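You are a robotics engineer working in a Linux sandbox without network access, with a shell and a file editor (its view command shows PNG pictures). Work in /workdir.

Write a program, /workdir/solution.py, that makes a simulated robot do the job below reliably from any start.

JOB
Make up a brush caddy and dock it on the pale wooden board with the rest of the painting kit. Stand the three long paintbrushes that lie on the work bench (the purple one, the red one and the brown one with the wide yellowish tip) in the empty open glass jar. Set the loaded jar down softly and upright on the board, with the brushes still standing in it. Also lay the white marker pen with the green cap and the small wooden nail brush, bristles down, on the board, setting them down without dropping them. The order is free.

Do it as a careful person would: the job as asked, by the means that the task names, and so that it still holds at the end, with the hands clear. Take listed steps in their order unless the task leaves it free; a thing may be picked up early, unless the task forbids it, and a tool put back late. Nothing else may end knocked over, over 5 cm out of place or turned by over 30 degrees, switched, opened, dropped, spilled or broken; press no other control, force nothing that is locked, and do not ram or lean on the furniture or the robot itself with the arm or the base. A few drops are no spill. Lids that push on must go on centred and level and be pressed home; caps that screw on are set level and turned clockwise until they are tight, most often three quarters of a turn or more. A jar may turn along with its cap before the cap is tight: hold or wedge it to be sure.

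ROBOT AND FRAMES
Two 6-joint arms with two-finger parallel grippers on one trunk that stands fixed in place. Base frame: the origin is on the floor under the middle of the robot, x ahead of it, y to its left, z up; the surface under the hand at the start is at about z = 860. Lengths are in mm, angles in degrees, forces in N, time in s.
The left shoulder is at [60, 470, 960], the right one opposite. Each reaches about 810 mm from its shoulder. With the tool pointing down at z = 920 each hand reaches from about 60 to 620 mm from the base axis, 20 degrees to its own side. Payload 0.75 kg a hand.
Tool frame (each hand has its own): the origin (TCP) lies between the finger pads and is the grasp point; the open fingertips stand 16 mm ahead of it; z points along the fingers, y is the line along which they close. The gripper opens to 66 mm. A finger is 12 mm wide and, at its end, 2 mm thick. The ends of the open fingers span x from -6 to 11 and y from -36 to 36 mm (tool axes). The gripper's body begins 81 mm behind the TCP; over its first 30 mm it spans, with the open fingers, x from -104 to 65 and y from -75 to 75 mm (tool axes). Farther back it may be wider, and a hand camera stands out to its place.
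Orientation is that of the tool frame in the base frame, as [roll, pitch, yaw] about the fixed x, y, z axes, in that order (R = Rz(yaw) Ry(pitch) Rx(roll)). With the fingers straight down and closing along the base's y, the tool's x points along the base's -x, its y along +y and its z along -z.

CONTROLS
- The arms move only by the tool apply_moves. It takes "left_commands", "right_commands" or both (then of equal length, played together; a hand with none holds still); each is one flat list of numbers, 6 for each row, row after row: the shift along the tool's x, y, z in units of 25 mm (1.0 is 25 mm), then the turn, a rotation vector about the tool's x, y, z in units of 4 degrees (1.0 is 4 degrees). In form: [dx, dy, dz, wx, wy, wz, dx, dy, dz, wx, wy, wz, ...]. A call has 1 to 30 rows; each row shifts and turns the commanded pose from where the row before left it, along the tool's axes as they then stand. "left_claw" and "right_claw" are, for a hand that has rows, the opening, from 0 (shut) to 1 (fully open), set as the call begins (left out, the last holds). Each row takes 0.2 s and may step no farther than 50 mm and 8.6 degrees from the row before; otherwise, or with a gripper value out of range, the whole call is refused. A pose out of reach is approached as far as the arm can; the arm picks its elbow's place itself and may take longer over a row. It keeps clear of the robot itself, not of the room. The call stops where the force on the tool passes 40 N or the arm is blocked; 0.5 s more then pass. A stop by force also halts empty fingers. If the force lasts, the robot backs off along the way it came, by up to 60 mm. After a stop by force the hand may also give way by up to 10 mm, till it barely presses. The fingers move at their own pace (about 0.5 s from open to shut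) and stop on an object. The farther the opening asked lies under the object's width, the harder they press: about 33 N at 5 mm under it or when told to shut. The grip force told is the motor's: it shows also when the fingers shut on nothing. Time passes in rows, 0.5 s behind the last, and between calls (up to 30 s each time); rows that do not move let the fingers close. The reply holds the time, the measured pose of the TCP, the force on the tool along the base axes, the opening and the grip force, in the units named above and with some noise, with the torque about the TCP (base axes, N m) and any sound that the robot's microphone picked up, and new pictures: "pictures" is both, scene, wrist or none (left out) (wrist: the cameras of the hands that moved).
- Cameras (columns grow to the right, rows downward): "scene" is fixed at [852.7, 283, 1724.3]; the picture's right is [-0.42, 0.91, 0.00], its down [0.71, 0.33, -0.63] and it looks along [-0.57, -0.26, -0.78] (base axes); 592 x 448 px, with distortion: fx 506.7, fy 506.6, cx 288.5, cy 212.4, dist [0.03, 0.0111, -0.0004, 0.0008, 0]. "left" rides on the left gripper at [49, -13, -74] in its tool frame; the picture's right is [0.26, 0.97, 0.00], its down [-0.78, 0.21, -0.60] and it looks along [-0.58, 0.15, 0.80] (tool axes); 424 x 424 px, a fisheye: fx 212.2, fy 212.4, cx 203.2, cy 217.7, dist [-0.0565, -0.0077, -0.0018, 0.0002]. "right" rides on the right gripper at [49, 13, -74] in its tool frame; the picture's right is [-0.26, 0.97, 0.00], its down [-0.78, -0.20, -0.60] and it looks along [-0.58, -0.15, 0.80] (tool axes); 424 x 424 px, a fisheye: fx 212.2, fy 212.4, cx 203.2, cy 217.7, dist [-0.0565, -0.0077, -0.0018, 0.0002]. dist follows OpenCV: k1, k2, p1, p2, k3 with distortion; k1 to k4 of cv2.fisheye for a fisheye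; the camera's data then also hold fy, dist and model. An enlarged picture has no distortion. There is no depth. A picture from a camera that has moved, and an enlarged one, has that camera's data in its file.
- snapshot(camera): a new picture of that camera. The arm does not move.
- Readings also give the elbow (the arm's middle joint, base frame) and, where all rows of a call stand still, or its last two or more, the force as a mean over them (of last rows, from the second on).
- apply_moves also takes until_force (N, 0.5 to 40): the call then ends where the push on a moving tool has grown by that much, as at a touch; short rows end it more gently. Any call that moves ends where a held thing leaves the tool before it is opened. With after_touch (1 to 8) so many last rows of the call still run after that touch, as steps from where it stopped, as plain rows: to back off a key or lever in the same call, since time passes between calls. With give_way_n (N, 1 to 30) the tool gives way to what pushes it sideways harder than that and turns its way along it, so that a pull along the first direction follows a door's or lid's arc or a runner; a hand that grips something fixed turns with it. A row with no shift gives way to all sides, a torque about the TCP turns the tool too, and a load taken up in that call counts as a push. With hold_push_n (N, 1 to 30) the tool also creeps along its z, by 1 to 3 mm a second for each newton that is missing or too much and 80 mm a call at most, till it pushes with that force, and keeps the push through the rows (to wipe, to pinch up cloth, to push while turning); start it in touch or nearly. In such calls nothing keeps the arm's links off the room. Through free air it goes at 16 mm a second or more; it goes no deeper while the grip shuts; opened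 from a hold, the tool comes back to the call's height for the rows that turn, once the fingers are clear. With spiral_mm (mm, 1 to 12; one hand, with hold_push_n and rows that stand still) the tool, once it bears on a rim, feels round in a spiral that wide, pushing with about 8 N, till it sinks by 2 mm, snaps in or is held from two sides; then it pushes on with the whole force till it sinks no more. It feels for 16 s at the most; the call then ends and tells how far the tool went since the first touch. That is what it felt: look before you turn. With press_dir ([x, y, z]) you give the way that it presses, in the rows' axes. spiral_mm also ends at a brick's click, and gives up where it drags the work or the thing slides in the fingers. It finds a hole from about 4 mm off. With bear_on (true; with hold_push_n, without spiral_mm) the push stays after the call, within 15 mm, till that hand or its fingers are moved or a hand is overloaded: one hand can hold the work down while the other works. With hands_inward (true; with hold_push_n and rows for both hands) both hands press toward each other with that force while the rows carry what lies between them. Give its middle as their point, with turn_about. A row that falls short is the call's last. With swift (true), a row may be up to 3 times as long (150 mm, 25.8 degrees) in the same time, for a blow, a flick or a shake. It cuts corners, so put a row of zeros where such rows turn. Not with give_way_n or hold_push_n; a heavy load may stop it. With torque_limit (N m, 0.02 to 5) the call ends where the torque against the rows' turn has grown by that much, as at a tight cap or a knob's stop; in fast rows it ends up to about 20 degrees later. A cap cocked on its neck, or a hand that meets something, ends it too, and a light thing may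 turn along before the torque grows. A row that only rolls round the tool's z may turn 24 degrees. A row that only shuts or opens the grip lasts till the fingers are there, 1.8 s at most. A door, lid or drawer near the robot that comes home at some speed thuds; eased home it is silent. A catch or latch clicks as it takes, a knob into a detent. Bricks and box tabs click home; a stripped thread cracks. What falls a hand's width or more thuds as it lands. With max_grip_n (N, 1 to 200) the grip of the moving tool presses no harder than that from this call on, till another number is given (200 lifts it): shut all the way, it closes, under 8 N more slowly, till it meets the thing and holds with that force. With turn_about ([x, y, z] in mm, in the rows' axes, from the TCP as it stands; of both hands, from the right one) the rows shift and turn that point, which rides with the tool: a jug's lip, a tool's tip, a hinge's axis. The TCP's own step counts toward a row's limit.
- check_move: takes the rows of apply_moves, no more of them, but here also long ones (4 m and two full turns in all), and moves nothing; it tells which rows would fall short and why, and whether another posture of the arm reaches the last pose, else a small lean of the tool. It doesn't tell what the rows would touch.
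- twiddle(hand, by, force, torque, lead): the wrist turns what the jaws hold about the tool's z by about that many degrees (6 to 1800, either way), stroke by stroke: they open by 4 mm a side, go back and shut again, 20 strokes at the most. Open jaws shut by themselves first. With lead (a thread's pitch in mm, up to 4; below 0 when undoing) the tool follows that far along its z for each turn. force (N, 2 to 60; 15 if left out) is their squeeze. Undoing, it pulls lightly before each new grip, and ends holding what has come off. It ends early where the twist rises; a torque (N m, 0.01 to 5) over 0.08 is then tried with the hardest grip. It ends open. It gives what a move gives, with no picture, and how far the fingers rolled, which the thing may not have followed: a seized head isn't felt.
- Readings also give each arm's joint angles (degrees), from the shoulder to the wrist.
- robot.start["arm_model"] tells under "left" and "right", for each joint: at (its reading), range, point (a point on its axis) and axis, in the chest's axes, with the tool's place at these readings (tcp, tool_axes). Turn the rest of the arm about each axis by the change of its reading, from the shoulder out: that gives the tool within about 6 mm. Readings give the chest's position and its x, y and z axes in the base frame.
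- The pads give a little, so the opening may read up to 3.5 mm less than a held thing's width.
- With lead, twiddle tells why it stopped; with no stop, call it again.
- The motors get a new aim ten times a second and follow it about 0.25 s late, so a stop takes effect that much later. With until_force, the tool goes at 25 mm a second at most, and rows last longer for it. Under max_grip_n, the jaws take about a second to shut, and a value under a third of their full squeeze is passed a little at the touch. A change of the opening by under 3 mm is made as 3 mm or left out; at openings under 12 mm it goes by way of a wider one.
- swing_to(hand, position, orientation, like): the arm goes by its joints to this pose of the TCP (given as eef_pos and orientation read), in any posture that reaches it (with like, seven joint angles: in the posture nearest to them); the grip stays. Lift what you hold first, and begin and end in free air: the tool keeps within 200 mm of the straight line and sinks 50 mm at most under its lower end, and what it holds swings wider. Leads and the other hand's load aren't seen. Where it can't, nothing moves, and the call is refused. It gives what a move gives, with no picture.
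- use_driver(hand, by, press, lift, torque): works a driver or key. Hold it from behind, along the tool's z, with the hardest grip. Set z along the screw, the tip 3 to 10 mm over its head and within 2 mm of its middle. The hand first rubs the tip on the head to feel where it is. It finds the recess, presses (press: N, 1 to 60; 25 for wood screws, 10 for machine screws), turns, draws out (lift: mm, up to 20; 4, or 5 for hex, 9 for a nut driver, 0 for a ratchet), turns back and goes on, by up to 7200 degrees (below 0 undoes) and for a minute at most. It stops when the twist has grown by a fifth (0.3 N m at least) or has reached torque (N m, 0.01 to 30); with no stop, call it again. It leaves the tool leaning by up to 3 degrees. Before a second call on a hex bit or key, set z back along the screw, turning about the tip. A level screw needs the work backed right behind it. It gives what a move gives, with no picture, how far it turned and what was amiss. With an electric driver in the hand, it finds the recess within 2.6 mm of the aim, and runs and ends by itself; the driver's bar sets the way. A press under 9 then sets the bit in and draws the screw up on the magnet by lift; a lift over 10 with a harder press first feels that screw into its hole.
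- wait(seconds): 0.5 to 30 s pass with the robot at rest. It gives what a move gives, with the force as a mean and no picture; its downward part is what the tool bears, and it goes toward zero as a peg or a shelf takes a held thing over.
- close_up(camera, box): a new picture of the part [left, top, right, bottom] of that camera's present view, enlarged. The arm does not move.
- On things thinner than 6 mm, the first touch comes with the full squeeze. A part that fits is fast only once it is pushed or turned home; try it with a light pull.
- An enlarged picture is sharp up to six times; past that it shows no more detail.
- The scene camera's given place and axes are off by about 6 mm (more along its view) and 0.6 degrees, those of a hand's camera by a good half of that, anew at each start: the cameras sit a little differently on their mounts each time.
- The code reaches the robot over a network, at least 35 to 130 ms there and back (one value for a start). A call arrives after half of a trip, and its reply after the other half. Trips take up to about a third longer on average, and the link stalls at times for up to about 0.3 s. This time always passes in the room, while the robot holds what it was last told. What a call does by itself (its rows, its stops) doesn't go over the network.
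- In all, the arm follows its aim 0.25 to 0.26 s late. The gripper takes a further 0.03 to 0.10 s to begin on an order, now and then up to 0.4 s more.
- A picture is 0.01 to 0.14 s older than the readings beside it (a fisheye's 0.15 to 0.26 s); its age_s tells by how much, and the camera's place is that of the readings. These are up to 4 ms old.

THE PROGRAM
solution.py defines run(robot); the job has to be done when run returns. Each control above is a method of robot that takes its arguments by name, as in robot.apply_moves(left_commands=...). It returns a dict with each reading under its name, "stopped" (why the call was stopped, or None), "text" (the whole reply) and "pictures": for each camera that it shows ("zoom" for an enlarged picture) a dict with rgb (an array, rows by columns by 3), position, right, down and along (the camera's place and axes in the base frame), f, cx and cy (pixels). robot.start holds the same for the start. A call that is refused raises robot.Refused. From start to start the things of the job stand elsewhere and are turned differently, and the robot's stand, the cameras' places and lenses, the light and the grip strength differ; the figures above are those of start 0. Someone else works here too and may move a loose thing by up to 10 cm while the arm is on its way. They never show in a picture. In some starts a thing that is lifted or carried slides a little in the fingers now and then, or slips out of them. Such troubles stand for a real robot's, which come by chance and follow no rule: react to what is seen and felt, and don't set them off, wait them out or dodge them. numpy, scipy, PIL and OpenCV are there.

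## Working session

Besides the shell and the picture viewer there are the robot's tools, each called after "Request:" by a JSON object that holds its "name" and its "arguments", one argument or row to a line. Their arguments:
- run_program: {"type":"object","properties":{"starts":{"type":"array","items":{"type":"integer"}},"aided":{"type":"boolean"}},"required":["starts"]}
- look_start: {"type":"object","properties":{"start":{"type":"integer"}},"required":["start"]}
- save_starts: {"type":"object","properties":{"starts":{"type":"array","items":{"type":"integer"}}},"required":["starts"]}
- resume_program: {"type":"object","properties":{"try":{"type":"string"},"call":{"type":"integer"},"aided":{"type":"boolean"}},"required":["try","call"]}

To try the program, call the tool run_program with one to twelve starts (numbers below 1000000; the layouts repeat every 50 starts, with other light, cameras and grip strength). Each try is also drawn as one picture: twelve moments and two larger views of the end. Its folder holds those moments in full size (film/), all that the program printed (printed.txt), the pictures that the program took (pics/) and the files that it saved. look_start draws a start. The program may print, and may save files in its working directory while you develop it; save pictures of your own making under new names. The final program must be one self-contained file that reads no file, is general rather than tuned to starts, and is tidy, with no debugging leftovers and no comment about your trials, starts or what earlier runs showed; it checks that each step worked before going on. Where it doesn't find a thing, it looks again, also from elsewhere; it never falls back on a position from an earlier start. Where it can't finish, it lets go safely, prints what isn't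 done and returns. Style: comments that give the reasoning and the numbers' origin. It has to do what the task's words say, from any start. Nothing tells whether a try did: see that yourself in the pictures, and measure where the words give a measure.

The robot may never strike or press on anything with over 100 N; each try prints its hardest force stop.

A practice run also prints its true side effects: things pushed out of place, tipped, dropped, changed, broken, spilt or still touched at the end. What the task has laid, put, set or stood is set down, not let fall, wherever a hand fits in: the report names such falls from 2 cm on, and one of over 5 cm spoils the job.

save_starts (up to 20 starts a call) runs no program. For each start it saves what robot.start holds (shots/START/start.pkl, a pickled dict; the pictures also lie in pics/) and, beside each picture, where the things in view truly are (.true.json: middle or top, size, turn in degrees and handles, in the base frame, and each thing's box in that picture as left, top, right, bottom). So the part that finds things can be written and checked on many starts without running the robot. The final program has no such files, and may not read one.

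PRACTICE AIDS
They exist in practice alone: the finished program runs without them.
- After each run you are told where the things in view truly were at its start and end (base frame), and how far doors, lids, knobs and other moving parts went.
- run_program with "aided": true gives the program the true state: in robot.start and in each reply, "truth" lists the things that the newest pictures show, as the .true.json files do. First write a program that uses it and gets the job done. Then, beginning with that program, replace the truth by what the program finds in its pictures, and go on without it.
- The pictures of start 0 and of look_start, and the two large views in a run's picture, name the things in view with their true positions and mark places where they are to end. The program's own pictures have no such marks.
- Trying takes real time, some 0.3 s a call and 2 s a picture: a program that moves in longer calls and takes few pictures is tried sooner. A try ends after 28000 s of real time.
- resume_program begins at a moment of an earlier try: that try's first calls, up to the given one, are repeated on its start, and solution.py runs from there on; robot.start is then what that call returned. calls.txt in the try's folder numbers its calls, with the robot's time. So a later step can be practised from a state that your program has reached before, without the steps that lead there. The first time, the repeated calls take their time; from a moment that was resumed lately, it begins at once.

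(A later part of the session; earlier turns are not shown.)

```bash
cd /workdir; cat dev/p5_plan.py
```

```text
# ------------------------------------------------------------------ planning

class Solid:
    """Convex bodies that move as one, for measuring how near they come to points."""

    def __init__(self, bodies):
        faces = [np.unique(ConvexHull(body).equations.round(2), axis=0) for body in bodies]
        self.corners, self.faces = np.vstack(bodies), np.vstack(faces)
        self.firsts = np.cumsum([0] + [len(f) for f in faces[:-1]])

    def clearance(self, points, p=0.0, R=np.eye(3)):
        """The least distance (30 at most, below 0 inside) of the points from the bodies at a pose."""
        own = (points - p) @ R
        own = own[np.all((own > self.corners.min(0) - 30) & (own < self.corners.max(0) + 30), axis=1)]
        if not len(own):
            return 30.0
        beyond = own @ self.faces[:, :3].T + self.faces[:, 3]
        return min(np.maximum.reduceat(beyond, self.firsts, axis=1).min(), 30.0)


class Grasp:
    """A way to hold a thing: the tool's axes and place in the thing's own frame.

    The tool's x points along `azimuth` there; it is leant by `tilt` and rolled about the thing's length."""

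    def __init__(self, side, name, azimuth, tilt, roll=0):
        self.side, self.name, self.azimuth, self.tilt, self.roll = side, name, azimuth, tilt, roll
        self.axes = turn([1, 0, 0], roll) @ tool_axes(azimuth, tilt)
        self.place = THINGS[name]["grip"] - self.axes[:, 2] * THINGS[name]["ahead"]

    def rolled(self, roll):
        """The hold once the fingers have shut, which turns a long thing square to them; a round one may be rolled."""
        azimuth = self.azimuth if self.name == "jar" else 180 * round(self.azimuth / 180)
        return Grasp(self.side, self.name, azimuth, self.tilt, roll)

    def resembles(self, other):
        return ((self.side, self.name) == (other.side, other.name)
                and max(abs(wrap(self.azimuth - other.azimuth)), abs(self.tilt - other.tilt)) <= 10)

    def load(self):
        return (Sighting(self.name, np.zeros(3)).body() - self.place) @ self.axes

    def at(self, thing, above=0):
        """The tool's pose with the thing at a sighting, or that much above it."""
        return thing.place(self.place)[0] + UP * above, turn(UP, thing.yaw) @ self.axes

    def upright(self, tip, azimuth, lean):
        """The tool's pose with a brush on end, its bristles up and leaning away from the hand."""
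        R, square = turn(UP, azimuth) @ turn([0, 1, 0], lean - 90), self.rolled(0)
        own_tip = THINGS[self.name]["outline"].min(0)[0], 0, THINGS[self.name]["level"]
        return tip + R @ (square.place - own_tip), R @ square.axes


def cheapest(options):
    """The (cost, choice) pair of least cost."""
    return min(options, key=lambda option: option[0], default=(np.inf, None))


def crowding(room, wanted):
    return max(wanted - room, 0) ** 2 / wanted


# Places on the board (x, y, yaw in its frame) that leave 14 mm or more between the things, and 7 mm to the edge.
LAYOUT = {"marker": (0, -44, 0), "nail brush": (-40, 18, 140), "jar": (47, 22, 0)}
# Missing toward the edge does less harm than landing on something, by about so many mm.
EDGE_SLACK = {"marker": 2, "nail brush": 6, "jar": 4}
# A brush's way into the jar: its tip's height, how far that is toward the hand, and the lean.
# It ends almost as it will rest, with the tip at the near wall, so that it has no way to fall.
WAY_IN = [(JAR_HEIGHT + 14, 3, 5), (JAR_HEIGHT - 30, 5, 12), (11, 19, 16)]
HOVER = 60      # from here the hand camera sees a whole brush


class Planner:
    """Chooses hands, grasps, places and routes, by their cost in reach and in room."""

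    def __init__(self, scene, failed):
        self.scene, self.failed = scene, failed

    def cost(self, side, poses, hand, obstacles):
        total = 0.0
        for p, R in poses:
            q = reachable(side, p, R)
            if q is None:
                return np.inf
            # A stretched elbow, a straight wrist or a joint near its end leaves no room for corrections.
            total += (crowding(q[2], STRETCHED) * 1.5 + max(30 - q[4], 0) / 6
                      + np.maximum(12 - np.minimum(q - JOINT_LOW, JOINT_HIGH - q), 0).sum() / 6)
            # One view overrates the clutter's height, so it counts for less than known things.
            total += (crowding(hand.clearance(obstacles, p, R), 22)
                      + crowding(hand.clearance(self.scene.clutter, p, R), 22) / 4)
        return total

    def grasps(self, name):
        """(cost, grasp) for each way to pick a thing up that is within reach."""
        thing, hand = self.scene.seen[name], Solid(hand_bodies(THINGS[name]["gap"]))
        obstacles = self.scene.obstacles(name, "board" if thing.p[2] > BENCH_Z else None)
        if name == "jar":       # from the robot's side, the hand halfway down so as to stay under the brushes
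            azimuths, tilts, best, rolls = range(110, 251, 10), (-35, -45, -55), -45, [0]
        elif name in BRUSHES:   # leant toward the handle, the hand will slope down toward the jar
            azimuths, tilts, best, rolls = [180], range(-20, 26, 5), 15, [0, 10, -10, 20, -20]
        else:
            azimuths, tilts, best = [0, 180], range(-40, 31, 10), 0
            rolls = [0, 15, -15] if name == "marker" else [0]

        def rated(side, azimuth, tilt, roll):
            grasp = Grasp(side, name, azimuth, tilt, roll)
            above = self.before_jar(grasp, thing) if name == "jar" else grasp.at(thing, HOVER)
            cost = self.cost(side, [grasp.at(thing), above], hand, obstacles) + abs(tilt - best) / 10 + abs(roll) / 5
            if name == "jar":
                cost += self.blinding(hand, above)
            return cost + 3 * sum(map(grasp.resembles, self.failed)), grasp

        for side, azimuth, tilt in product(SHOULDER, azimuths, tilts):
            # The last joint can't turn all the way round; where it would have to, the hand comes askew.
            for skew in [0] if name == "jar" else (0, 16, -16):
                cost, grasp = cheapest(rated(side, azimuth + skew, tilt, roll) for roll in rolls)
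                if cost < np.inf:
                    yield cost + abs(skew) / 4, grasp
                    break

    def blinding(self, hand, pose):
        """The cost of a hand that hides the jar's mouth from the fixed camera."""
        mouth = self.scene.seen["jar"].p + UP * JAR_HEIGHT
        sight = mouth + np.outer(np.arange(40, 400, 15), unit(self.scene.overview.position - mouth))
        return min(crowding(hand.clearance(sight, *pose), 30) / 4, 8)

    @staticmethod
    def before_jar(grasp, jar):
        """The pose in front of the jar from which the fingers slide level round its neck."""
        p, R = grasp.at(jar)
        return p + 55 * heading(jar.yaw + grasp.azimuth), R

    def setting(self, grasp, spot):
        """(cost, (grasp, spot)) of the best way to set a thing down at a spot, turned as it may be."""
        name = grasp.name
        hand = Solid(hand_bodies(THINGS[name]["width"] + 10))
        obstacles = self.scene.obstacles(name, "board", "standing" if name == "jar" else None)
        options = []
        for swing, roll in product((0, 20, -20, 40, -40) if name == "jar" else (0, 180),
                                   (0, 15, -15, 30, -30) if name == "marker" else [0]):
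            hold, turned = grasp.rolled(roll), Sighting(name, spot.p, (0 if name == "jar" else spot.yaw) + swing)
            cost = self.cost(grasp.side, [hold.at(turned), hold.at(turned, 40)], hand, obstacles)
            options.append((cost + abs(roll) / 5 + abs(wrap(swing, 180)) / 40, (hold, turned)))
        return cheapest(options)

    def standing(self, grasp):
        """(cost, azimuth) of the best side from which to stand a brush in the jar."""
        jar, hand = self.scene.seen["jar"], Solid(hand_bodies(24))
        obstacles = self.scene.obstacles(grasp.name, "standing")
        options = []
        for azimuth in range(-70, 71, 10):
            poses = [grasp.upright(jar.p + UP * height, azimuth, lean) for height, lean in ((JAR_HEIGHT + 30, 5), (11, 16))]
            # Near straight ahead, both hands lean their brushes the same way, clear of the hand that comes next.
            cost = self.cost(grasp.side, poses, hand, obstacles) + abs(azimuth) / 25
            options.append((cost + (self.blinding(hand, poses[0]) if cost < np.inf else 0), azimuth))
        return cheapest(options)

    def gauging_spot(self, grasp, azimuth):
        """A bare spot near the jar on which the held brush can be stood on end, or None."""
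        jar, hand = self.scene.seen["jar"], Solid(hand_bodies(10) + [grasp.rolled(0).load()])
        obstacles, options = self.scene.obstacles(grasp.name), []
        for spot in self.scene.bare_spots(jar.p):
            # Near the jar the arm errs alike; 130 mm off, the jar can't have been pushed there meanwhile.
            distance = np.linalg.norm(spot - jar.p)
            if distance > 130:
                poses = [grasp.upright(spot + UP * height, azimuth, WAY_IN[0][2]) for height in (-20, 30)]
                options.append((self.cost(grasp.side, poses, hand, obstacles) + distance / 40, spot))
        cost, spot = cheapest(options)
        return spot if cost < 25 else None

    def best_grasp(self, name, spot=None):
        """(cost, grasp) for picking a thing up and bringing it to its place."""
        best = np.inf, None
        for cost, grasp in sorted(self.grasps(name), key=lambda option: option[0]):
            if cost < best[0]:
                onward = self.standing(grasp) if name in BRUSHES else self.setting(grasp, spot)
                best = cheapest([best, (cost + onward[0], grasp)])
        return best

    def cost_after_docking(self, name, spots):
        """What moving a thing would cost if the jar stood on the board already."""
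        later = copy.copy(self.scene)
        later.seen = dict(later.seen, jar=Sighting("jar", spots["jar"].p))
        return Planner(later, self.failed).best_grasp(name, spots.get(name))[0]

    def spots(self, mirror):
        """The layout on the board as it lies now, mirrored along its length and its width by two signs."""
        board = self.scene.seen["board"]
        return {name: Sighting(name, board.place(np.multiply((x, y), mirror))[0] + UP * BOARD_HEIGHT,
                               board.yaw + yaw * mirror[0] * mirror[1]) for name, (x, y, yaw) in LAYOUT.items()}

    def layout(self):
        """The spots that agree with what is on the board, and of those the ones that are easiest to reach."""
        seen, options = self.scene.seen, []
        laid = [name for name in LAYOUT if self.scene.on_board(name)]
        for mirror in product((1, -1), repeat=2):
            spots = self.spots(mirror)
            cost = sum(np.linalg.norm(seen[name].p - spots[name].p) for name in laid)
            if len(laid) < 2:   # the board may overhang the near edge of the bench, so the heavy jar goes far from that
                cost += -spots["jar"].p[0] / 15 + sum(min(self.best_grasp(name, spots[name])[0], 50)
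                                                      for name in LAYOUT if name in seen and name not in laid)
            options.append((cost, spots))
        return cheapest(options)[1]

    def roomiest(self, name, spots):
        """(room, spot): a thing's spot, shifted to where the others leave it the most room."""
        scene, spot = self.scene, spots[name]
        others = [scene.seen[other] if scene.on_board(other) else spots[other] for other in LAYOUT if other != name]
        points = np.vstack([other.ring(5) for other in others])
        solid, ring, options = Solid([spot.body()]), spot.ring(0), []
        for shift in View.grid(np.zeros(3), (24, 24), 2).reshape(-1, 3):
            inset = scene.seen["board"].inset(ring + shift)
            room = min(solid.clearance(points, shift), inset + EDGE_SLACK[name] * (inset > 1))
            options.append((np.linalg.norm(shift) / 20 - room, (room, Sighting(name, spot.p + shift, spot.yaw))))
        return cheapest(options)[1]

    def in_the_way(self, laid, spots):
        """If too little room is left for a thing that is still to come, the laid one that is farthest off its spot."""
        if laid and any(self.roomiest(name, spots)[0] < 8 for name in LAYOUT if not self.scene.on_board(name)):
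            return max(laid, key=lambda name: np.linalg.norm(self.scene.seen[name].p - spots[name].p))
        return None

    def route(self, arm, p, R):
        """Poses on the lowest way to a pose that keeps the hand and its load clear of everything."""
        name = arm.held and arm.held.name
        solid = Solid(arm.bodies())
        obstacles = self.scene.obstacles(name)
        wanted = 16 if name == "jar" else 28        # the lower the jar is carried, the less a slip can harm it
        if joints_for(arm.side, p, R) is None:
            raise Trouble("the %s hand cannot reach %s" % (arm.side, np.round(p)))
        options = []
        for rise, pull in product((0, 20, 40, 70, 110, 160, 220), (0, 80)):
            level = min(arm.p[2], p[2]) + rise
            stops = [(self.raised(arm.side, at, axes, level, pull), axes) for at, axes in ((arm.p, arm.R), (p, R))]
            stops.append((p, R))
            path = [arm.q]
            for at, axes in stops:
                leg = arm.route(path[-1], at, axes, 15)
                if leg is None:
                    break
                path += leg
            else:
                cost = len(path) / 10 + pull / 40
                for at, axes in (pose_at(arm.side, q) for q in path):
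                    lowest = at[2] + (solid.corners @ axes[2]).min() - BENCH_Z
                    cost += (crowding(min(solid.clearance(obstacles, at, axes), lowest), wanted)
                             + crowding(solid.clearance(self.scene.clutter, at, axes), wanted) / 4)
                options.append((cost, stops))
        if not options:
            raise Trouble("the %s hand has no way to %s" % (arm.side, np.round(p)))
        return cheapest(options)[1]

    @staticmethod
    def raised(side, p, R, level, pull):
        """A point over p at the level, drawn toward the shoulder by `pull` and as far as reach demands."""
        inward = unit(at_height(SHOULDER[side] - p, 0))
        for extra in range(0, 200, 10):
            point = at_height(p, max(p[2], level)) + inward * (pull + extra)
            q = reachable(side, point, R)
            if q is not None and q[2] > min(45, joints_for(side, p, R)[2] - 2):
                return point
        return at_height(p, max(p[2], level))
```

```bash
cd /workdir; cat dev/p6_job.py
```

```text
# ----------------------------------------------------------------------- job

DOWN = tool_axes(180, 0)
TRIES, SEARCHES = 6, 4      # for each thing
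ROUNDS = 6 * TRIES + 1
FAINT_TIP, CLEAR_TIP = 0.6, 0.9     # scores of a brush's tip: a part of the shaft alone can give the first
TOO_TIGHT = 80  # a plan of this cost has the hand about a centimetre inside something


class Job:
    def __init__(self, robot):
        self.arms = {side: Arm(robot, side) for side in SHOULDER}
        self.scene = Scene(robot, self.arms)
        self.failed = []                # grasps with which something went wrong
        self.planner = Planner(self.scene, self.failed)
        self.placed = set()             # set down on the board by the hand, and not touched since
        self.tries = Counter()          # how often each thing has been reached for
        self.searches = Counter()       # and searched for
        self.origin = None              # where the held thing was seen before it was picked up
        self.offset = np.zeros(3)       # how far from there the arm found it

    def travel(self, arm, p, R, step=35, **options):
        """Go to a pose by a clear route; the options apply to the last leg."""
        for at, axes in self.planner.route(arm, p, R)[:-1]:
            if np.linalg.norm(at - p) > 5 and (np.linalg.norm(at - arm.p) > 5 or axes is R):
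                arm.go(at, axes, step, within=8 if arm.held else None)
        arm.go(p, R, step, **options)

    def park(self):
        """Both hands high and to the sides, where they hide nothing from the fixed camera."""
        for side, arm in self.arms.items():
            p = np.array([240.0, 450.0 * SIGN[side], 1100.0])
            if np.linalg.norm(arm.p - p) > 25:
                self.travel(arm, p, DOWN, step=45)

    def calibrate(self):
        """Aim the fixed camera by the fingers; as given, it is off by up to 50 mm at the bench."""
        scene, swings = self.scene, []
        for side, arm in self.arms.items():
            p, R = np.array([450.0, 140.0 * SIGN[side], 1030.0]), tool_axes(180 - 20 * SIGN[side], -45)
            self.park()
            before = scene.close_up(p, 105)
            self.travel(arm, p, R, step=45, gap=FULL_GAP)
            shift, score = fit_fingers(scene.close_up(p, 105), before, arm.p, arm.R, arm.gap, 50)
            if score > 0.5:
                ray = arm.p - before.position
                swings.append(np.cross(unit(ray + shift), unit(ray)))
        if swings:
            scene.aim = Rotation.from_rotvec(np.mean(swings, axis=0)).as_matrix()

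    def search(self, name):
        """Look for a thing from above with the hand cameras."""
        x = 320.0 if self.searches[name] % 2 else 390.0
        for y, side in product((380.0, 140.0), SHOULDER):
            arm = self.arms[side]
            self.travel(arm, np.array([x, y * SIGN[side], 1090.0]), DOWN, gap=FULL_GAP, look="wrist")
            roughs = candidates(self.scene.apart_from(arm.view(), name), name)[:2]
            self.park()
            if self.scene.confirm(roughs):
                return
            # A clear sighting from above will do, but the brushes can be aimed only at a jar that the fixed camera sees.
            if roughs[0].score > THINGS[name]["near"] + 0.25 and name != "jar":
                self.scene.seen[name] = roughs[0]
                return

    def lift(self, arm, grasp, height):
        """Shut the fingers on a thing and raise it."""
        name, kind = grasp.name, THINGS[grasp.name]
        arm.grip(0)
        if arm.gap > kind["width"] + 1.5 or arm.reply["stopped"]:
            # A fingertip has caught on the bench or its edge, or on the jar's shoulder.
            arm.grip(kind["gap"])
            arm.go(arm.p + UP * kind["spare"], step=2, within=1.5)
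            arm.grip(0)
        if not -7 < arm.gap - kind["width"] < 8 or arm.reply["stopped"]:    # the pads give by up to 3.5 mm
            gap = arm.gap
            arm.grip(kind["gap"])
            arm.go(arm.p - arm.R[:, 2] * 50, step=10)
            raise Trouble("the fingers did not get the %s (opening %.0f mm)" % (name, gap))
        arm.held, self.origin = grasp.rolled(grasp.roll), self.scene.seen.pop(name)
        self.origin.yaw += grasp.azimuth - arm.held.azimuth
        self.offset = arm.p - arm.held.at(self.origin)[0]
        self.scene.standing.pop(name, None)
        self.placed.discard(name)
        arm.go(arm.p + UP * height, step=8, within=4)
        if not arm.holds():
            raise Trouble("the %s has left the fingers" % name)

    def home_in(self, arm, thing, reach):
        """A flat thing fitted anew in the hand camera's picture."""
        name, view = thing.name, arm.view()
        fit = scan(view, name, thing.p, reach, thing.yaw + np.arange(-8, 9), 1, axes=turn(UP, thing.yaw))[0]
        if fit.score < THINGS[name]["near"] or np.linalg.norm(fit.p - self.scene.seen[name].p) > 40:
            if not wood_on_wood(thing):
                del self.scene.seen[name]
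            raise Trouble("the %s is not where it was" % name)
        return fit

    def pick(self, arm, grasp):
        """Pick up a thing that lies flat, homing in on it with the hand camera."""
        name, kind = grasp.name, THINGS[grasp.name]
        thing = self.scene.seen[name]
        self.travel(arm, *grasp.at(thing, HOVER), gap=kind["gap"], look="wrist")
        # The arm errs by up to 30 mm. The search goes farther along the thing, and all round a faint
        # one, so that a thing that has been moved is not taken for a partial match at its old place.
        thing = self.home_in(arm, thing, 60 if wood_on_wood(thing) else (60, 25))
        if name in BRUSHES:             # with one end hidden from the fixed camera, it may have been taken end for end
            whole = refine(arm.view(), thing, reach=25, swing=2)
            if abs(wrap(whole.yaw - thing.yaw)) > 90:
                self.scene.seen[name] = whole
                raise Trouble("the %s lies the other way round" % name)
        arm.go(*grasp.at(thing, 22), step=15, within=3, look="wrist")
        thing = self.home_in(arm, thing, 10 if wood_on_wood(thing) else (60, 25))
        arm.go(*grasp.at(thing, 10), step=8)
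        if name == "nail brush":        # held by its wood alone, so that the fingers will stay above the marker
            arm.go(*grasp.at(thing), step=5, within=2.5)
        else:                           # the fingertips have to get down to the bench
            lowest = grasp.at(thing, -15)[0][2]
            arm.touch_down(lowest)
            if grasp.roll:              # the lower finger of a rolled hand rises as they close
                arm.grip(kind["width"] + 9)
                arm.touch_down(lowest)
        self.lift(arm, grasp, 30)

    def check_jar(self):
        """A close-up of the jar, and whether the jar shows in it; if it does, it has to be where it was last seen."""
        jar = self.scene.seen["jar"]
        view = self.scene.jar_close_up(jar)
        clear = self.scene.unblocked(view)
        shows = not self.scene.hidden(clear, jar)
        if shows and fit_rim(clear, jar, 6).score < THINGS["jar"]["enough"] - 0.1:
            raise Trouble("the jar is not where it was")
        return view, shows

    def pick_jar(self, arm, grasp):
        """Take the jar by its neck, which the fingers clear by 4 mm a side."""
        jar, reach = self.scene.seen["jar"], 26
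        level = jar.p[2]        # the arm reads its height better than the hand camera tells it
        self.travel(arm, *self.planner.before_jar(grasp, jar), gap=FULL_GAP, within=3, look="wrist")
        # Without the fixed camera's word, the first match has to be better than any chance one.
        needed = THINGS["jar"]["near"] if self.check_jar()[1] else 0.36
        # The hand points some degrees off its reading and so drifts as it slides in: it looks again on the way.
        for distance in (30, 14, 0):
            jar = fit_jar(arm.view(), jar, reach)
            if jar.score < needed:
                raise Trouble("the jar does not show between the fingers")
            (p, R), reach, needed = grasp.at(jar, level - jar.p[2]), 8, THINGS["jar"]["near"]
            arm.go(p + distance * heading(grasp.azimuth), R, step=7, within=2, look="wrist" if distance else None)
        self.lift(arm, grasp, 18)

    def set_down(self, arm, grasp, spot, offset):
        """Lower the held thing till it bears, open just enough to free it, and draw back."""
        name = grasp.name
        p, R = grasp.at(spot)
        p = p + offset
        arm.go(p + UP * 20, R, step=6, within=2.5)
        arm.go(p + UP * 14, R, step=3)
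        if not arm.touch_down(p[2] - 35) or not arm.holds():
            raise Trouble("the %s did not come to rest" % name)
        arm.grip(min(THINGS[name]["width"] + 12, FULL_GAP))
        arm.held = None
        self.scene.seen[name] = spot
        self.scene.standing.pop(name, None)
        if name == "jar":
            self.scene.standing = {brush: azimuth + spot.yaw for brush, azimuth in self.scene.standing.items()}
            spot.yaw = 0.0
        arm.go(arm.p - R[:, 2] * 60, R, step=10)

    def over_origin(self, arm):
        """Bring the held thing back to just above where it came from."""
        p, R = arm.held.at(self.origin, 25)
        self.travel(arm, p + self.offset, R, step=12 if arm.held.name == "jar" else 25)

    def put_back(self):
        """Empty the hands after a step that went wrong."""
        for arm in self.arms.values():
            if arm.holds():
                self.over_origin(arm)
                self.set_down(arm, arm.held, self.origin, self.offset)
            elif arm.held:
                arm.grip(THINGS[arm.held.name]["gap"])
                arm.held = None

    def laid(self):
        return [name for name in LAYOUT if name in self.placed and self.scene.on_board(name, overhang=8)]

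    def load_error(self, arm, grasp, spot, offset):
        """How far the thing that is held over a spot appears from where it should be: up to 20 mm."""
        p, R = grasp.at(spot)
        believed = Sighting(grasp.name, arm.p - offset + arm.R @ R.T @ (spot.p - p), spot.yaw)
        if grasp.name == "jar":
            fit = fit_rim(self.scene.jar_close_up(believed), believed, 16)
        else:
            view = self.scene.close_up(believed.p + UP * 15, 95)
            fit = scan(view, grasp.name, believed.p, 24, believed.yaw + np.array([-3, 0, 3]), 1)[0]
        return (fit.p - believed.p) * (fit.score > 0.25)    # the fingers hide part of it

    def bring_to_board(self, arm, grasp, spots):
        """Set the held thing down on the board, which is checked once more from just above it."""
        name, scene = grasp.name, self.scene
        # The arm errs in height as it did at the pick; sideways only if the hand goes neither far nor round.
        offset = self.offset * (1 if name == "jar" else UP)
        for _ in range(3):
            cost, way = self.planner.setting(grasp, self.planner.roomiest(name, spots)[1])
            if cost == np.inf:
                break
            hold, spot = way
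            p, R = hold.at(spot, 25)
            self.travel(arm, p + offset, R, step=12 if name == "jar" else 20, within=4)
            if not scene.board_moved():
                self.set_down(arm, hold, spot, offset - self.load_error(arm, hold, spot, offset))
                self.placed.add(name)
                return
            self.over_origin(arm)
            scene.survey()
            if "board" not in scene.seen:
                break
            spots = self.planner.layout()
        raise Trouble("the %s cannot be brought to the board" % name)

    def gauge(self, arm, grasp, azimuth):
        """How much higher the held brush's tip is than the readings put it, felt by standing it on the bench.

        That may be 20 mm either way, and one camera can't tell it from an error to the side."""
        spot = self.planner.gauging_spot(grasp, azimuth)
        if spot is None:
            return 0.0
        p, R = grasp.upright(spot, azimuth, WAY_IN[0][2])
        self.travel(arm, p + UP * 45, R, step=30, within=6)
        arm.go(p + UP * 25, R, step=8)
        touched = arm.touch_down(p[2] - 28)
        error = p[2] - arm.p[2]
        arm.go(p + UP * 60, R, step=20)
        if not touched or not arm.holds() or error < -30:
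            raise Trouble("the %s has slipped in the fingers" % grasp.name)
        return error

    def sight_tip(self, arm, pose, tip, azimuth, before, reach=35):
        """How far the held brush's tip appears from `tip`, where the pose should put it, and the score."""
        view = self.check_jar()[0]
        p, R = pose
        believed = arm.p + arm.R @ R.T @ (tip - p)
        return fit_tip(view, before, believed, turn(heading(azimuth + 90), WAY_IN[0][2]) @ UP, reach)

    def tip_error(self, arm, grasp, azimuth, error, before):
        """Hold the brush on end beside the jar's mouth and see how far its tip is off to the side, and how surely."""
        jar, lean = self.scene.seen["jar"], WAY_IN[0][2]
        axis = turn(heading(azimuth + 90), lean) @ UP

        def paleness(tip):      # the dark handle shows best against the bench, the brightest thing in blue
            axes = np.column_stack([axis, unit(np.cross(axis, before.position - tip))])
            colours, seen = before.sample(View.grid(tip + 25 * axis, (55, 14), 2, axes))
            return np.mean(np.minimum(colours[..., 2], 1) * seen)

        tips = [jar.p + UP * (JAR_HEIGHT + 25) + 45 * heading(azimuth + swing) for swing in range(120, 241, 30)]
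        tips = [tip for tip in tips if reachable(arm.side, *grasp.upright(tip - error, azimuth, lean)) is not None]
        best = None, 0.0
        for tip in sorted(tips, key=paleness, reverse=True)[:3]:
            pose = grasp.upright(tip - error, azimuth, lean)
            self.travel(arm, *pose, step=30, within=4)
            best = max(best, self.sight_tip(arm, pose, tip, azimuth, before), key=lambda sighting: sighting[1])
            if best[1] > CLEAR_TIP:
                break
        if best[1] < FAINT_TIP:
            raise Trouble("the tip of the %s does not show" % grasp.name)
        return best

    def aim_at_jar(self, arm, grasp, azimuth, before):
        """Bring the held brush's tip over the jar's mouth; gives the poses that lead in from there."""
        scene, jar = self.scene, self.scene.seen["jar"]
        error = UP * self.gauge(arm, grasp, azimuth)
        shift, surety = self.tip_error(arm, grasp, azimuth, error, before)
        # Each brush goes in beside those before it, not onto them.
        foot = jar.p + heading(azimuth + 90) * SIGN[arm.side] * 8 * min(len(scene.standing), 1)
        tips = [(foot + UP * height - heading(azimuth) * near, lean) for height, near, lean in WAY_IN]
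        # Over the mouth, standing brushes may hide the tip, which looks like an error along the line
        # of sight. So after a clear sighting beside the jar, it is only checked across that line.
        reach = (3, 20) if surety > CLEAR_TIP else 35
        for _ in range(3):
            error = error + shift
            poses = [grasp.upright(tip - error, azimuth, lean) for tip, lean in tips]
            arm.go(*poses[0], step=15, within=3)
            shift, score = self.sight_tip(arm, poses[0], tips[0][0], azimuth, before, reach)
            if score < CLEAR_TIP or np.linalg.norm(shift) < 5:
                return poses
        raise Trouble("the tip of the %s does not stay over the jar" % grasp.name)

    def lower_into_jar(self, arm, poses):
        """Lower the brush till its tip is about 5 mm above the jar's floor, let go and draw back."""
        try:
            arm.go(*poses[1], step=10)
            arm.go(*poses[2], step=8)
            if arm.p[2] > poses[2][0][2] + 12:
                raise Trouble("the %s does not go into the jar" % arm.held.name)
        except Trouble:
            if arm.holds():
                for pose in poses[1::-1]:
                    arm.go(*pose, step=10)
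                raise
        arm.grip(24)
        arm.held = None
        arm.go(arm.p - arm.R[:, 2] * 70, step=15)

    def stand_in_jar(self, arm, grasp):
        """Pick a brush up and stand it in the jar, handle first."""
        name, scene = grasp.name, self.scene
        # The backdrop against which the tip will be sighted, taken while no hand is in front of it.
        before = scene.unblocked(scene.jar_close_up(scene.seen["jar"])).without([scene.seen[name].body(3)])
        azimuth = self.planner.standing(grasp)[1]
        self.pick(arm, grasp)
        poses = self.aim_at_jar(arm, grasp, azimuth, before)
        scene.standing[name] = azimuth      # from here on, even a slip would leave it in the jar
        self.placed.discard("jar")          # the jar is to be set down with all three in it
        self.lower_into_jar(arm, poses)

    def move(self, grasp, spots):
        """Pick a thing up and bring it to its place."""
        arm = self.arms[grasp.side]
        if grasp.name in BRUSHES:
            self.stand_in_jar(arm, grasp)
        else:
            (self.pick_jar if grasp.name == "jar" else self.pick)(arm, grasp)
            self.bring_to_board(arm, grasp, spots)

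    def undone(self):
        done = self.laid() + [name for name in self.scene.standing if name not in self.scene.seen]
        return [name for name in ("marker", "nail brush", *BRUSHES, "jar") if name not in done]

    def step(self):
        """Look at the bench and move the thing that is easiest now; False if there is none left to try.

        The board's things come first, while the hand has room there, and the jar comes last."""
        scene, planner = self.scene, self.planner
        self.put_back()
        self.park()
        scene.survey()
        for name in dict.fromkeys(["board", "jar", *self.undone()]):
            if name not in scene.seen and self.searches[name] < SEARCHES:
                self.searches[name] += 1
                self.search(name)
        spots = {}
        if "board" in scene.seen:
            spots = planner.layout()
            self.placed.discard(planner.in_the_way([name for name in self.laid() if self.tries[name] < 3], spots))
        plans = {name: planner.best_grasp(name, spots.get(name)) for name in self.undone()
                 if self.tries[name] < TRIES and name in scene.seen and ("jar" in scene.seen if name in BRUSHES else spots)}
        plans = {name: plan for name, plan in plans.items() if plan[0] < TOO_TIGHT}
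        jar_plan = plans.pop("jar", (np.inf, None))
        order = {"marker": 0, "nail brush": 10}
        _, name = cheapest((plans[name][0] + order.get(name, 20) + 8 * self.tries[name], name) for name in plans)
        cost, grasp = plans.get(name, (np.inf, None))
        # A jar that stands out of a hand's reach, or in its way, is brought to the board first.
        if cost > 7 and jar_plan[0] < np.inf and (
                cost == np.inf or not scene.on_board("jar") and planner.cost_after_docking(name, spots) < cost - 6):
            cost, grasp = jar_plan
        if cost == np.inf:
            return False
        self.tries[grasp.name] += 1
        self.failed.append(grasp)       # till it has worked
        self.move(grasp, spots)
        self.failed.pop()
        return True


def run(robot):
    job = Job(robot)

    def attempt(action):
        """What the action returns, or True if it went wrong, so that the work goes on."""
        try:
            return action()
        except (Trouble, robot.Refused) as trouble:
            print("Looking again:", trouble)
            return True

    attempt(job.calibrate)
    for _ in range(ROUNDS):
        if not attempt(job.step):
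            break
    attempt(job.put_back)
    attempt(job.park)
    undone = job.undone()
    print("Not in place: " + ", ".join(undone) if undone else "The caddy and the kit are on the board.")
```

```bash
cd /workdir; cat dev/dbg2.py; cat dev/common.py dev/logsheet.py
```

```text
# ======================= DEV LOGGER =======================
import pickle,time,traceback,builtins
np.set_printoptions(precision=1,suppress=True,linewidth=220)
TN={'purple brush':'purple flat brush','red brush':'red flat brush','brown brush':'wide bristle brush','marker':'marker pen','nail brush':'nail brush','board':'birch painting panel','jar':'open empty jar'}
LOG=[]; TAG=['']; TRUE={}; JOB=[]; TRACE=[]; NOTES=[]
def print(*a):
    s=' '.join(map(str,a)); TRACE.append(s)
    if s.startswith(('Looking','Not in','   STOP','   SOUND')): NOTES.append('%d %s'%(len(LOG)-1,s.strip().replace('Looking again: ','')[:70]))
def _truth(r):
    for t in r.get('truth') or []:
        o=TRUE.get(t['name']); TRUE[t['name']]=t
        if o and 'centre' in t and 'centre' in o:
            d=np.array(t['centre'])-o['centre']; held=[TN[a.held.name] for a in JOB[0].arms.values() if a.held] if JOB else []
            if 'open empty jar' in held: held+=[TN[b] for b in BRUSHES]
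            if t['name'] not in held and 'dye' not in t['name'] and (np.linalg.norm(d)>4 or abs(wrap(t.get('yaw',0)-o.get('yaw',0)))>8):
                print('   ~%d'%(len(LOG)-1),t['name'],'by',d,'to',t['centre'],'yaw',o.get('yaw'),t.get('yaw'),'tilt',t.get('tilt'))
                if np.linalg.norm(d)>25 or t['name'] not in [TN[b] for b in BRUSHES] and np.linalg.norm(d)>8: NOTES.append('~%d %s %s'%(len(LOG)-1,t['name'][:10],d.astype(int)))
        if t['name']=='open empty jar' and t['tilt']>6 and not(o and o['tilt']>6): NOTES.append('%d jar tilt %d'%(len(LOG)-1,t['tilt']))
class Logged:
    def __init__(s,robot): s._r=robot; s.start=robot.start; s.Refused=robot.Refused; LOG.append(('start',robot.start)); _truth(robot.start)
    def __getattr__(s,n):
        f=getattr(s._r,n)
        def g(**k):
            r=f(**k); r['call']=(n,k); LOG.append((TAG[-1],r)); _truth(r)
            if r.get('stopped'): print('   STOP %d'%(len(LOG)-1),r['stopped'])
            snd=[l for l in r.get('text','').split('\n') if 'sound' in l.lower() or 'hear' in l.lower()]
            if snd: print('   SOUND %d'%(len(LOG)-1),snd)
            return r
        return g
def _err(f):
    t=TRUE.get(TN[f.name])
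    if not t: return ''
    return 'err %s %.0f'%((f.p-t['centre'])[:2],0 if f.name=='jar' else wrap(f.yaw-t['yaw'],180 if f.name in('board','nail brush') else 360))
def _t(n):
    t=TRUE.get(TN[n]); return t and (t['centre'],t['yaw'],t['tilt'],t.get('foot_top_z'))
def _fmt(v):
    if isinstance(v,Grasp): return '<%s %s az%d t%d r%d>'%(v.side,v.name,v.azimuth,v.tilt,v.roll)
    if isinstance(v,Sighting): return '<%s %s y%.0f s%.2f %s>'%(v.name,v.p,v.yaw,v.score,_err(v))
    if isinstance(v,tuple): return ' '.join(map(_fmt,v))
    if isinstance(v,(float,np.floating)): return '%.2f'%v
    if isinstance(v,list) and v and isinstance(v[0],Sighting): return _fmt(v[0])
    if isinstance(v,(Arm,View,Job,Scene,Planner,dict,list)) or getattr(v,'ndim',0)==2: return ''
    return str(v)
def _wrap(owner,name,pre=False,post=True,only=None,extra=None):
    f=owner.get(name) if isinstance(owner,dict) else getattr(owner,name,None)
    if f is None: return
    def g(*a,**k):
        top=TAG[-1]; show=only is None or top in only
        if pre and show: print('%d'%len(LOG),name,_fmt(a))
        TAG.append(name if pre else top)
        try: r=f(*a,**k)
        finally: TAG.pop()
        if post and show: print('  %d'%(len(LOG)-1),name,'->',_fmt(r),extra(a,r) if extra else '')
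        return r
    if isinstance(owner,dict): owner[name]=g
    else: setattr(owner,name,g)
_G=globals()
def _touch(a,r):
    arm=a[0]; s='z %.1f gap %.1f F %s'%(arm.p[2],arm.gap,arm.reply[arm.side+'_force'])
    if arm.held and TRUE:
        t=_t(arm.held.name); s+=' '+str(t)
        if min(abs(_foot(arm.held.name)-860),abs(_foot(arm.held.name)-878))>2.5: NOTES.append('%d touch %s foot %d'%(len(LOG)-1,arm.held.name,t[3][0]))
    return s
def _foot(n): return _t(n)[0][2]-9 if n=='marker' else _t(n)[3][0]
def _inset(n):
    b=TRUE[TN['board']]; t=TRUE[TN[n]]
    return Sighting('board',b['centre'],b['yaw']).inset(Sighting(n,t['centre'],t['yaw']).ring(0))
def _apart(n,m):
    a,b=(Sighting(k,at_height(TRUE[TN[k]]['centre'],0),TRUE[TN[k]]['yaw']) for k in(n,m))
    return Solid([a.body()]).clearance(b.ring(9))
def _over(a,r):
    if not TRUE: return ''
    arm=a[1]; b=TRUE[TN[arm.held.name]]; h=heading(b['yaw']); c=abs(np.cos(np.radians(b['yaw']-bearing(arm.R[:,2]))))
    lean=np.radians(min(abs(90-b['tilt'])/max(c,0.3),12)); tip=np.array(b['centre'])+THINGS[arm.held.name]['outline'].min(0)[0]*(h*np.sin(lean)+UP*np.cos(lean))
    d=tip-TRUE[TN['jar']]['centre']-UP*43
    if np.hypot(*d[:2])>15 or abs(d[2]-WAY_IN[0][0]+JAR_HEIGHT)>7: NOTES.append('%d tip at %s'%(len(LOG)-1,d.round()))
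    return 'true tip rel rim %s'%d
for _n in('calibrate','search','pick','pick_jar','bring_to_board','stand_in_jar','lower_into_jar','set_down'): _wrap(Job,_n,True,False)
_wrap(Scene,'survey',True,False); _wrap(Scene,'inspect'); _wrap(Scene,'board_moved'); _wrap(Planner,'in_the_way'); _wrap(Scene,'has_fallen',extra=lambda a,r:_fmt(a[2]))
_wrap(Job,'home_in'); _wrap(_G,'scan',only=['bring_to_board']); _wrap(_G,'refine',only=['pick']); _wrap(_G,'fit_rim',only=['pick_jar','stand_in_jar','bring_to_board']); _wrap(_G,'fit_tip'); _wrap(_G,'fit_fingers'); _wrap(_G,'fit_jar'); _wrap(_G,'fit_load'); _wrap(Job,'load_error')
_wrap(Planner,'roomiest',only=['bring_to_board']); _wrap(Planner,'standing',only=['stand_in_jar']); _wrap(Planner,'cost_after_docking'); _wrap(Planner,'gauging_spot'); _wrap(Job,'gauge'); _wrap(Job,'aim_at_jar',extra=_over)
_wrap(Arm,'touch_down',extra=_touch); _wrap(Scene,'hidden',extra=lambda a,r:a[2].name)
_wrap(Job,'lift',extra=lambda a,r:'gap %.1f'%a[1].gap)
_gr=Arm.grip
def _grip(s,gap,*a,**k):
    _gr(s,gap,*a,**k)
    if gap==0:
        print('  %d grip -> %.1f z %.1f'%(len(LOG)-1,s.gap,s.p[2]))
        if len(LOG)>4 and any(r.get('call',(0,{}))[1].get(s.side+'_claw')==0 for _,r in LOG[-8:-1]): NOTES.append('%d regrip %.0f'%(len(LOG)-1,s.gap))
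Arm.grip=_grip
_wrap(Job,'lower_into_jar',extra=lambda a,r:TRUE and str([_t(n) for n in BRUSHES+['jar'] if _t(n)[0][2]>890]))
_i=Job.__init__
def _init(s,r): _i(s,r); JOB.append(s)
Job.__init__=_init
_run=run
def run(robot):
    t0=time.process_time()
    try: _run(Logged(robot))
    except Exception: builtins.print(traceback.format_exc()[-900:]); print(traceback.format_exc())
    finally:
        end='calls %d cpu %.0f'%(len(LOG),time.process_time()-t0); print('END',end)
        if TRUE:
            for n in TN: print('   ',n,_t(n))
            j=np.array(_t('jar')[0]); bad=[n for n in BRUSHES if np.hypot(*(_t(n)[0]-j)[:2])>45 or abs(_t(n)[3][0]-882)>9 or _t(n)[3][1]<1030]
            bad+=[n for n in LAYOUT if abs(_foot(n)-878)>2 or _inset(n)<-6 or n!='marker' and _t(n)[2]>5]
            end=('BAD %s '%bad if bad else 'OK ')+end+' inset %s apart %s'%([int(_inset(n)) for n in LAYOUT],[int(_apart(*p)) for p in(('marker','nail brush'),('marker','jar'),('nail brush','jar'))])
        builtins.print(end,'|','; '.join(NOTES[:9]))
        open('trace.txt','w').write('\n'.join(TRACE))
        for _,r in LOG:
            for p in (r.get('pictures') or {}).values(): p['rgb']=cv2.imencode('.jpg',np.ascontiguousarray(p['rgb'][:,:,::-1]),[cv2.IMWRITE_JPEG_QUALITY,97,cv2.IMWRITE_JPEG_SAMPLING_FACTOR,cv2.IMWRITE_JPEG_SAMPLING_FACTOR_444])[1]
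        pickle.dump(LOG,open('log.pkl','wb'))
import pickle,json,time,sys,glob
exec(''.join(open(f).read() for f in sorted(glob.glob('/workdir/dev/p[0-6]_*.py'))))
np.set_printoptions(precision=2,suppress=True,linewidth=200)
TN={'purple brush':'purple flat brush','red brush':'red flat brush','brown brush':'wide bristle brush','marker':'marker pen','nail brush':'nail brush','board':'birch painting panel','jar':'open empty jar'}
def load(s): return pickle.load(open(f'/workdir/shots/{s}/start.pkl','rb'))
def true(s,cam='scene'): return {t['name']:t for t in json.load(open(f'/workdir/shots/{s}/pics/000_{cam}.true.json'))['things']}
def rundir(n):
    a,_,b=str(n).partition('.'); return glob.glob('/workdir/runs/%03d_start%s'%(int(a),b or '*'))[0]
def log(n):
    L=pickle.load(open(rundir(n)+'/log.pkl','rb'))
    for _,r in L:
        for p in (r.get('pictures') or {}).values():
            if p['rgb'].ndim<3: p['rgb']=cv2.imdecode(p['rgb'],1)[:,:,::-1].copy()
    return L
exec(open('/workdir/dev/common.py').read())
# logsheet.py cols run:idx[,idx..] ...
cols=int(sys.argv[1]); ims=[]
for a in sys.argv[2:]:
    run,ix=a.split(':'); L=log(run)
    for i in ix.split(','):
      for k in ([int(i)] if i.lstrip('-').isdigit() else [k for k,(t,r) in enumerate(L) if t==i]):
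        t,r=L[k]
        for c,p in (r.get('pictures') or {}).items():
            im=p['rgb'][:,:,::-1].copy(); im=cv2.resize(im,(int(im.shape[1]*424/im.shape[0]),424),interpolation=cv2.INTER_AREA)
            cv2.putText(im,f'{run} {k} {t}',(3,15),0,0.55,(0,255,255),1); ims.append(im)
w=max(i.shape[1] for i in ims); ims=[np.pad(i,((0,0),(0,w-i.shape[1]),(0,0))) for i in ims]
while len(ims)%cols: ims.append(ims[0]*0)
cv2.imwrite('/workdir/view/a.png',np.vstack([np.hstack(ims[i:i+cols]) for i in range(0,len(ims),cols)]))
```

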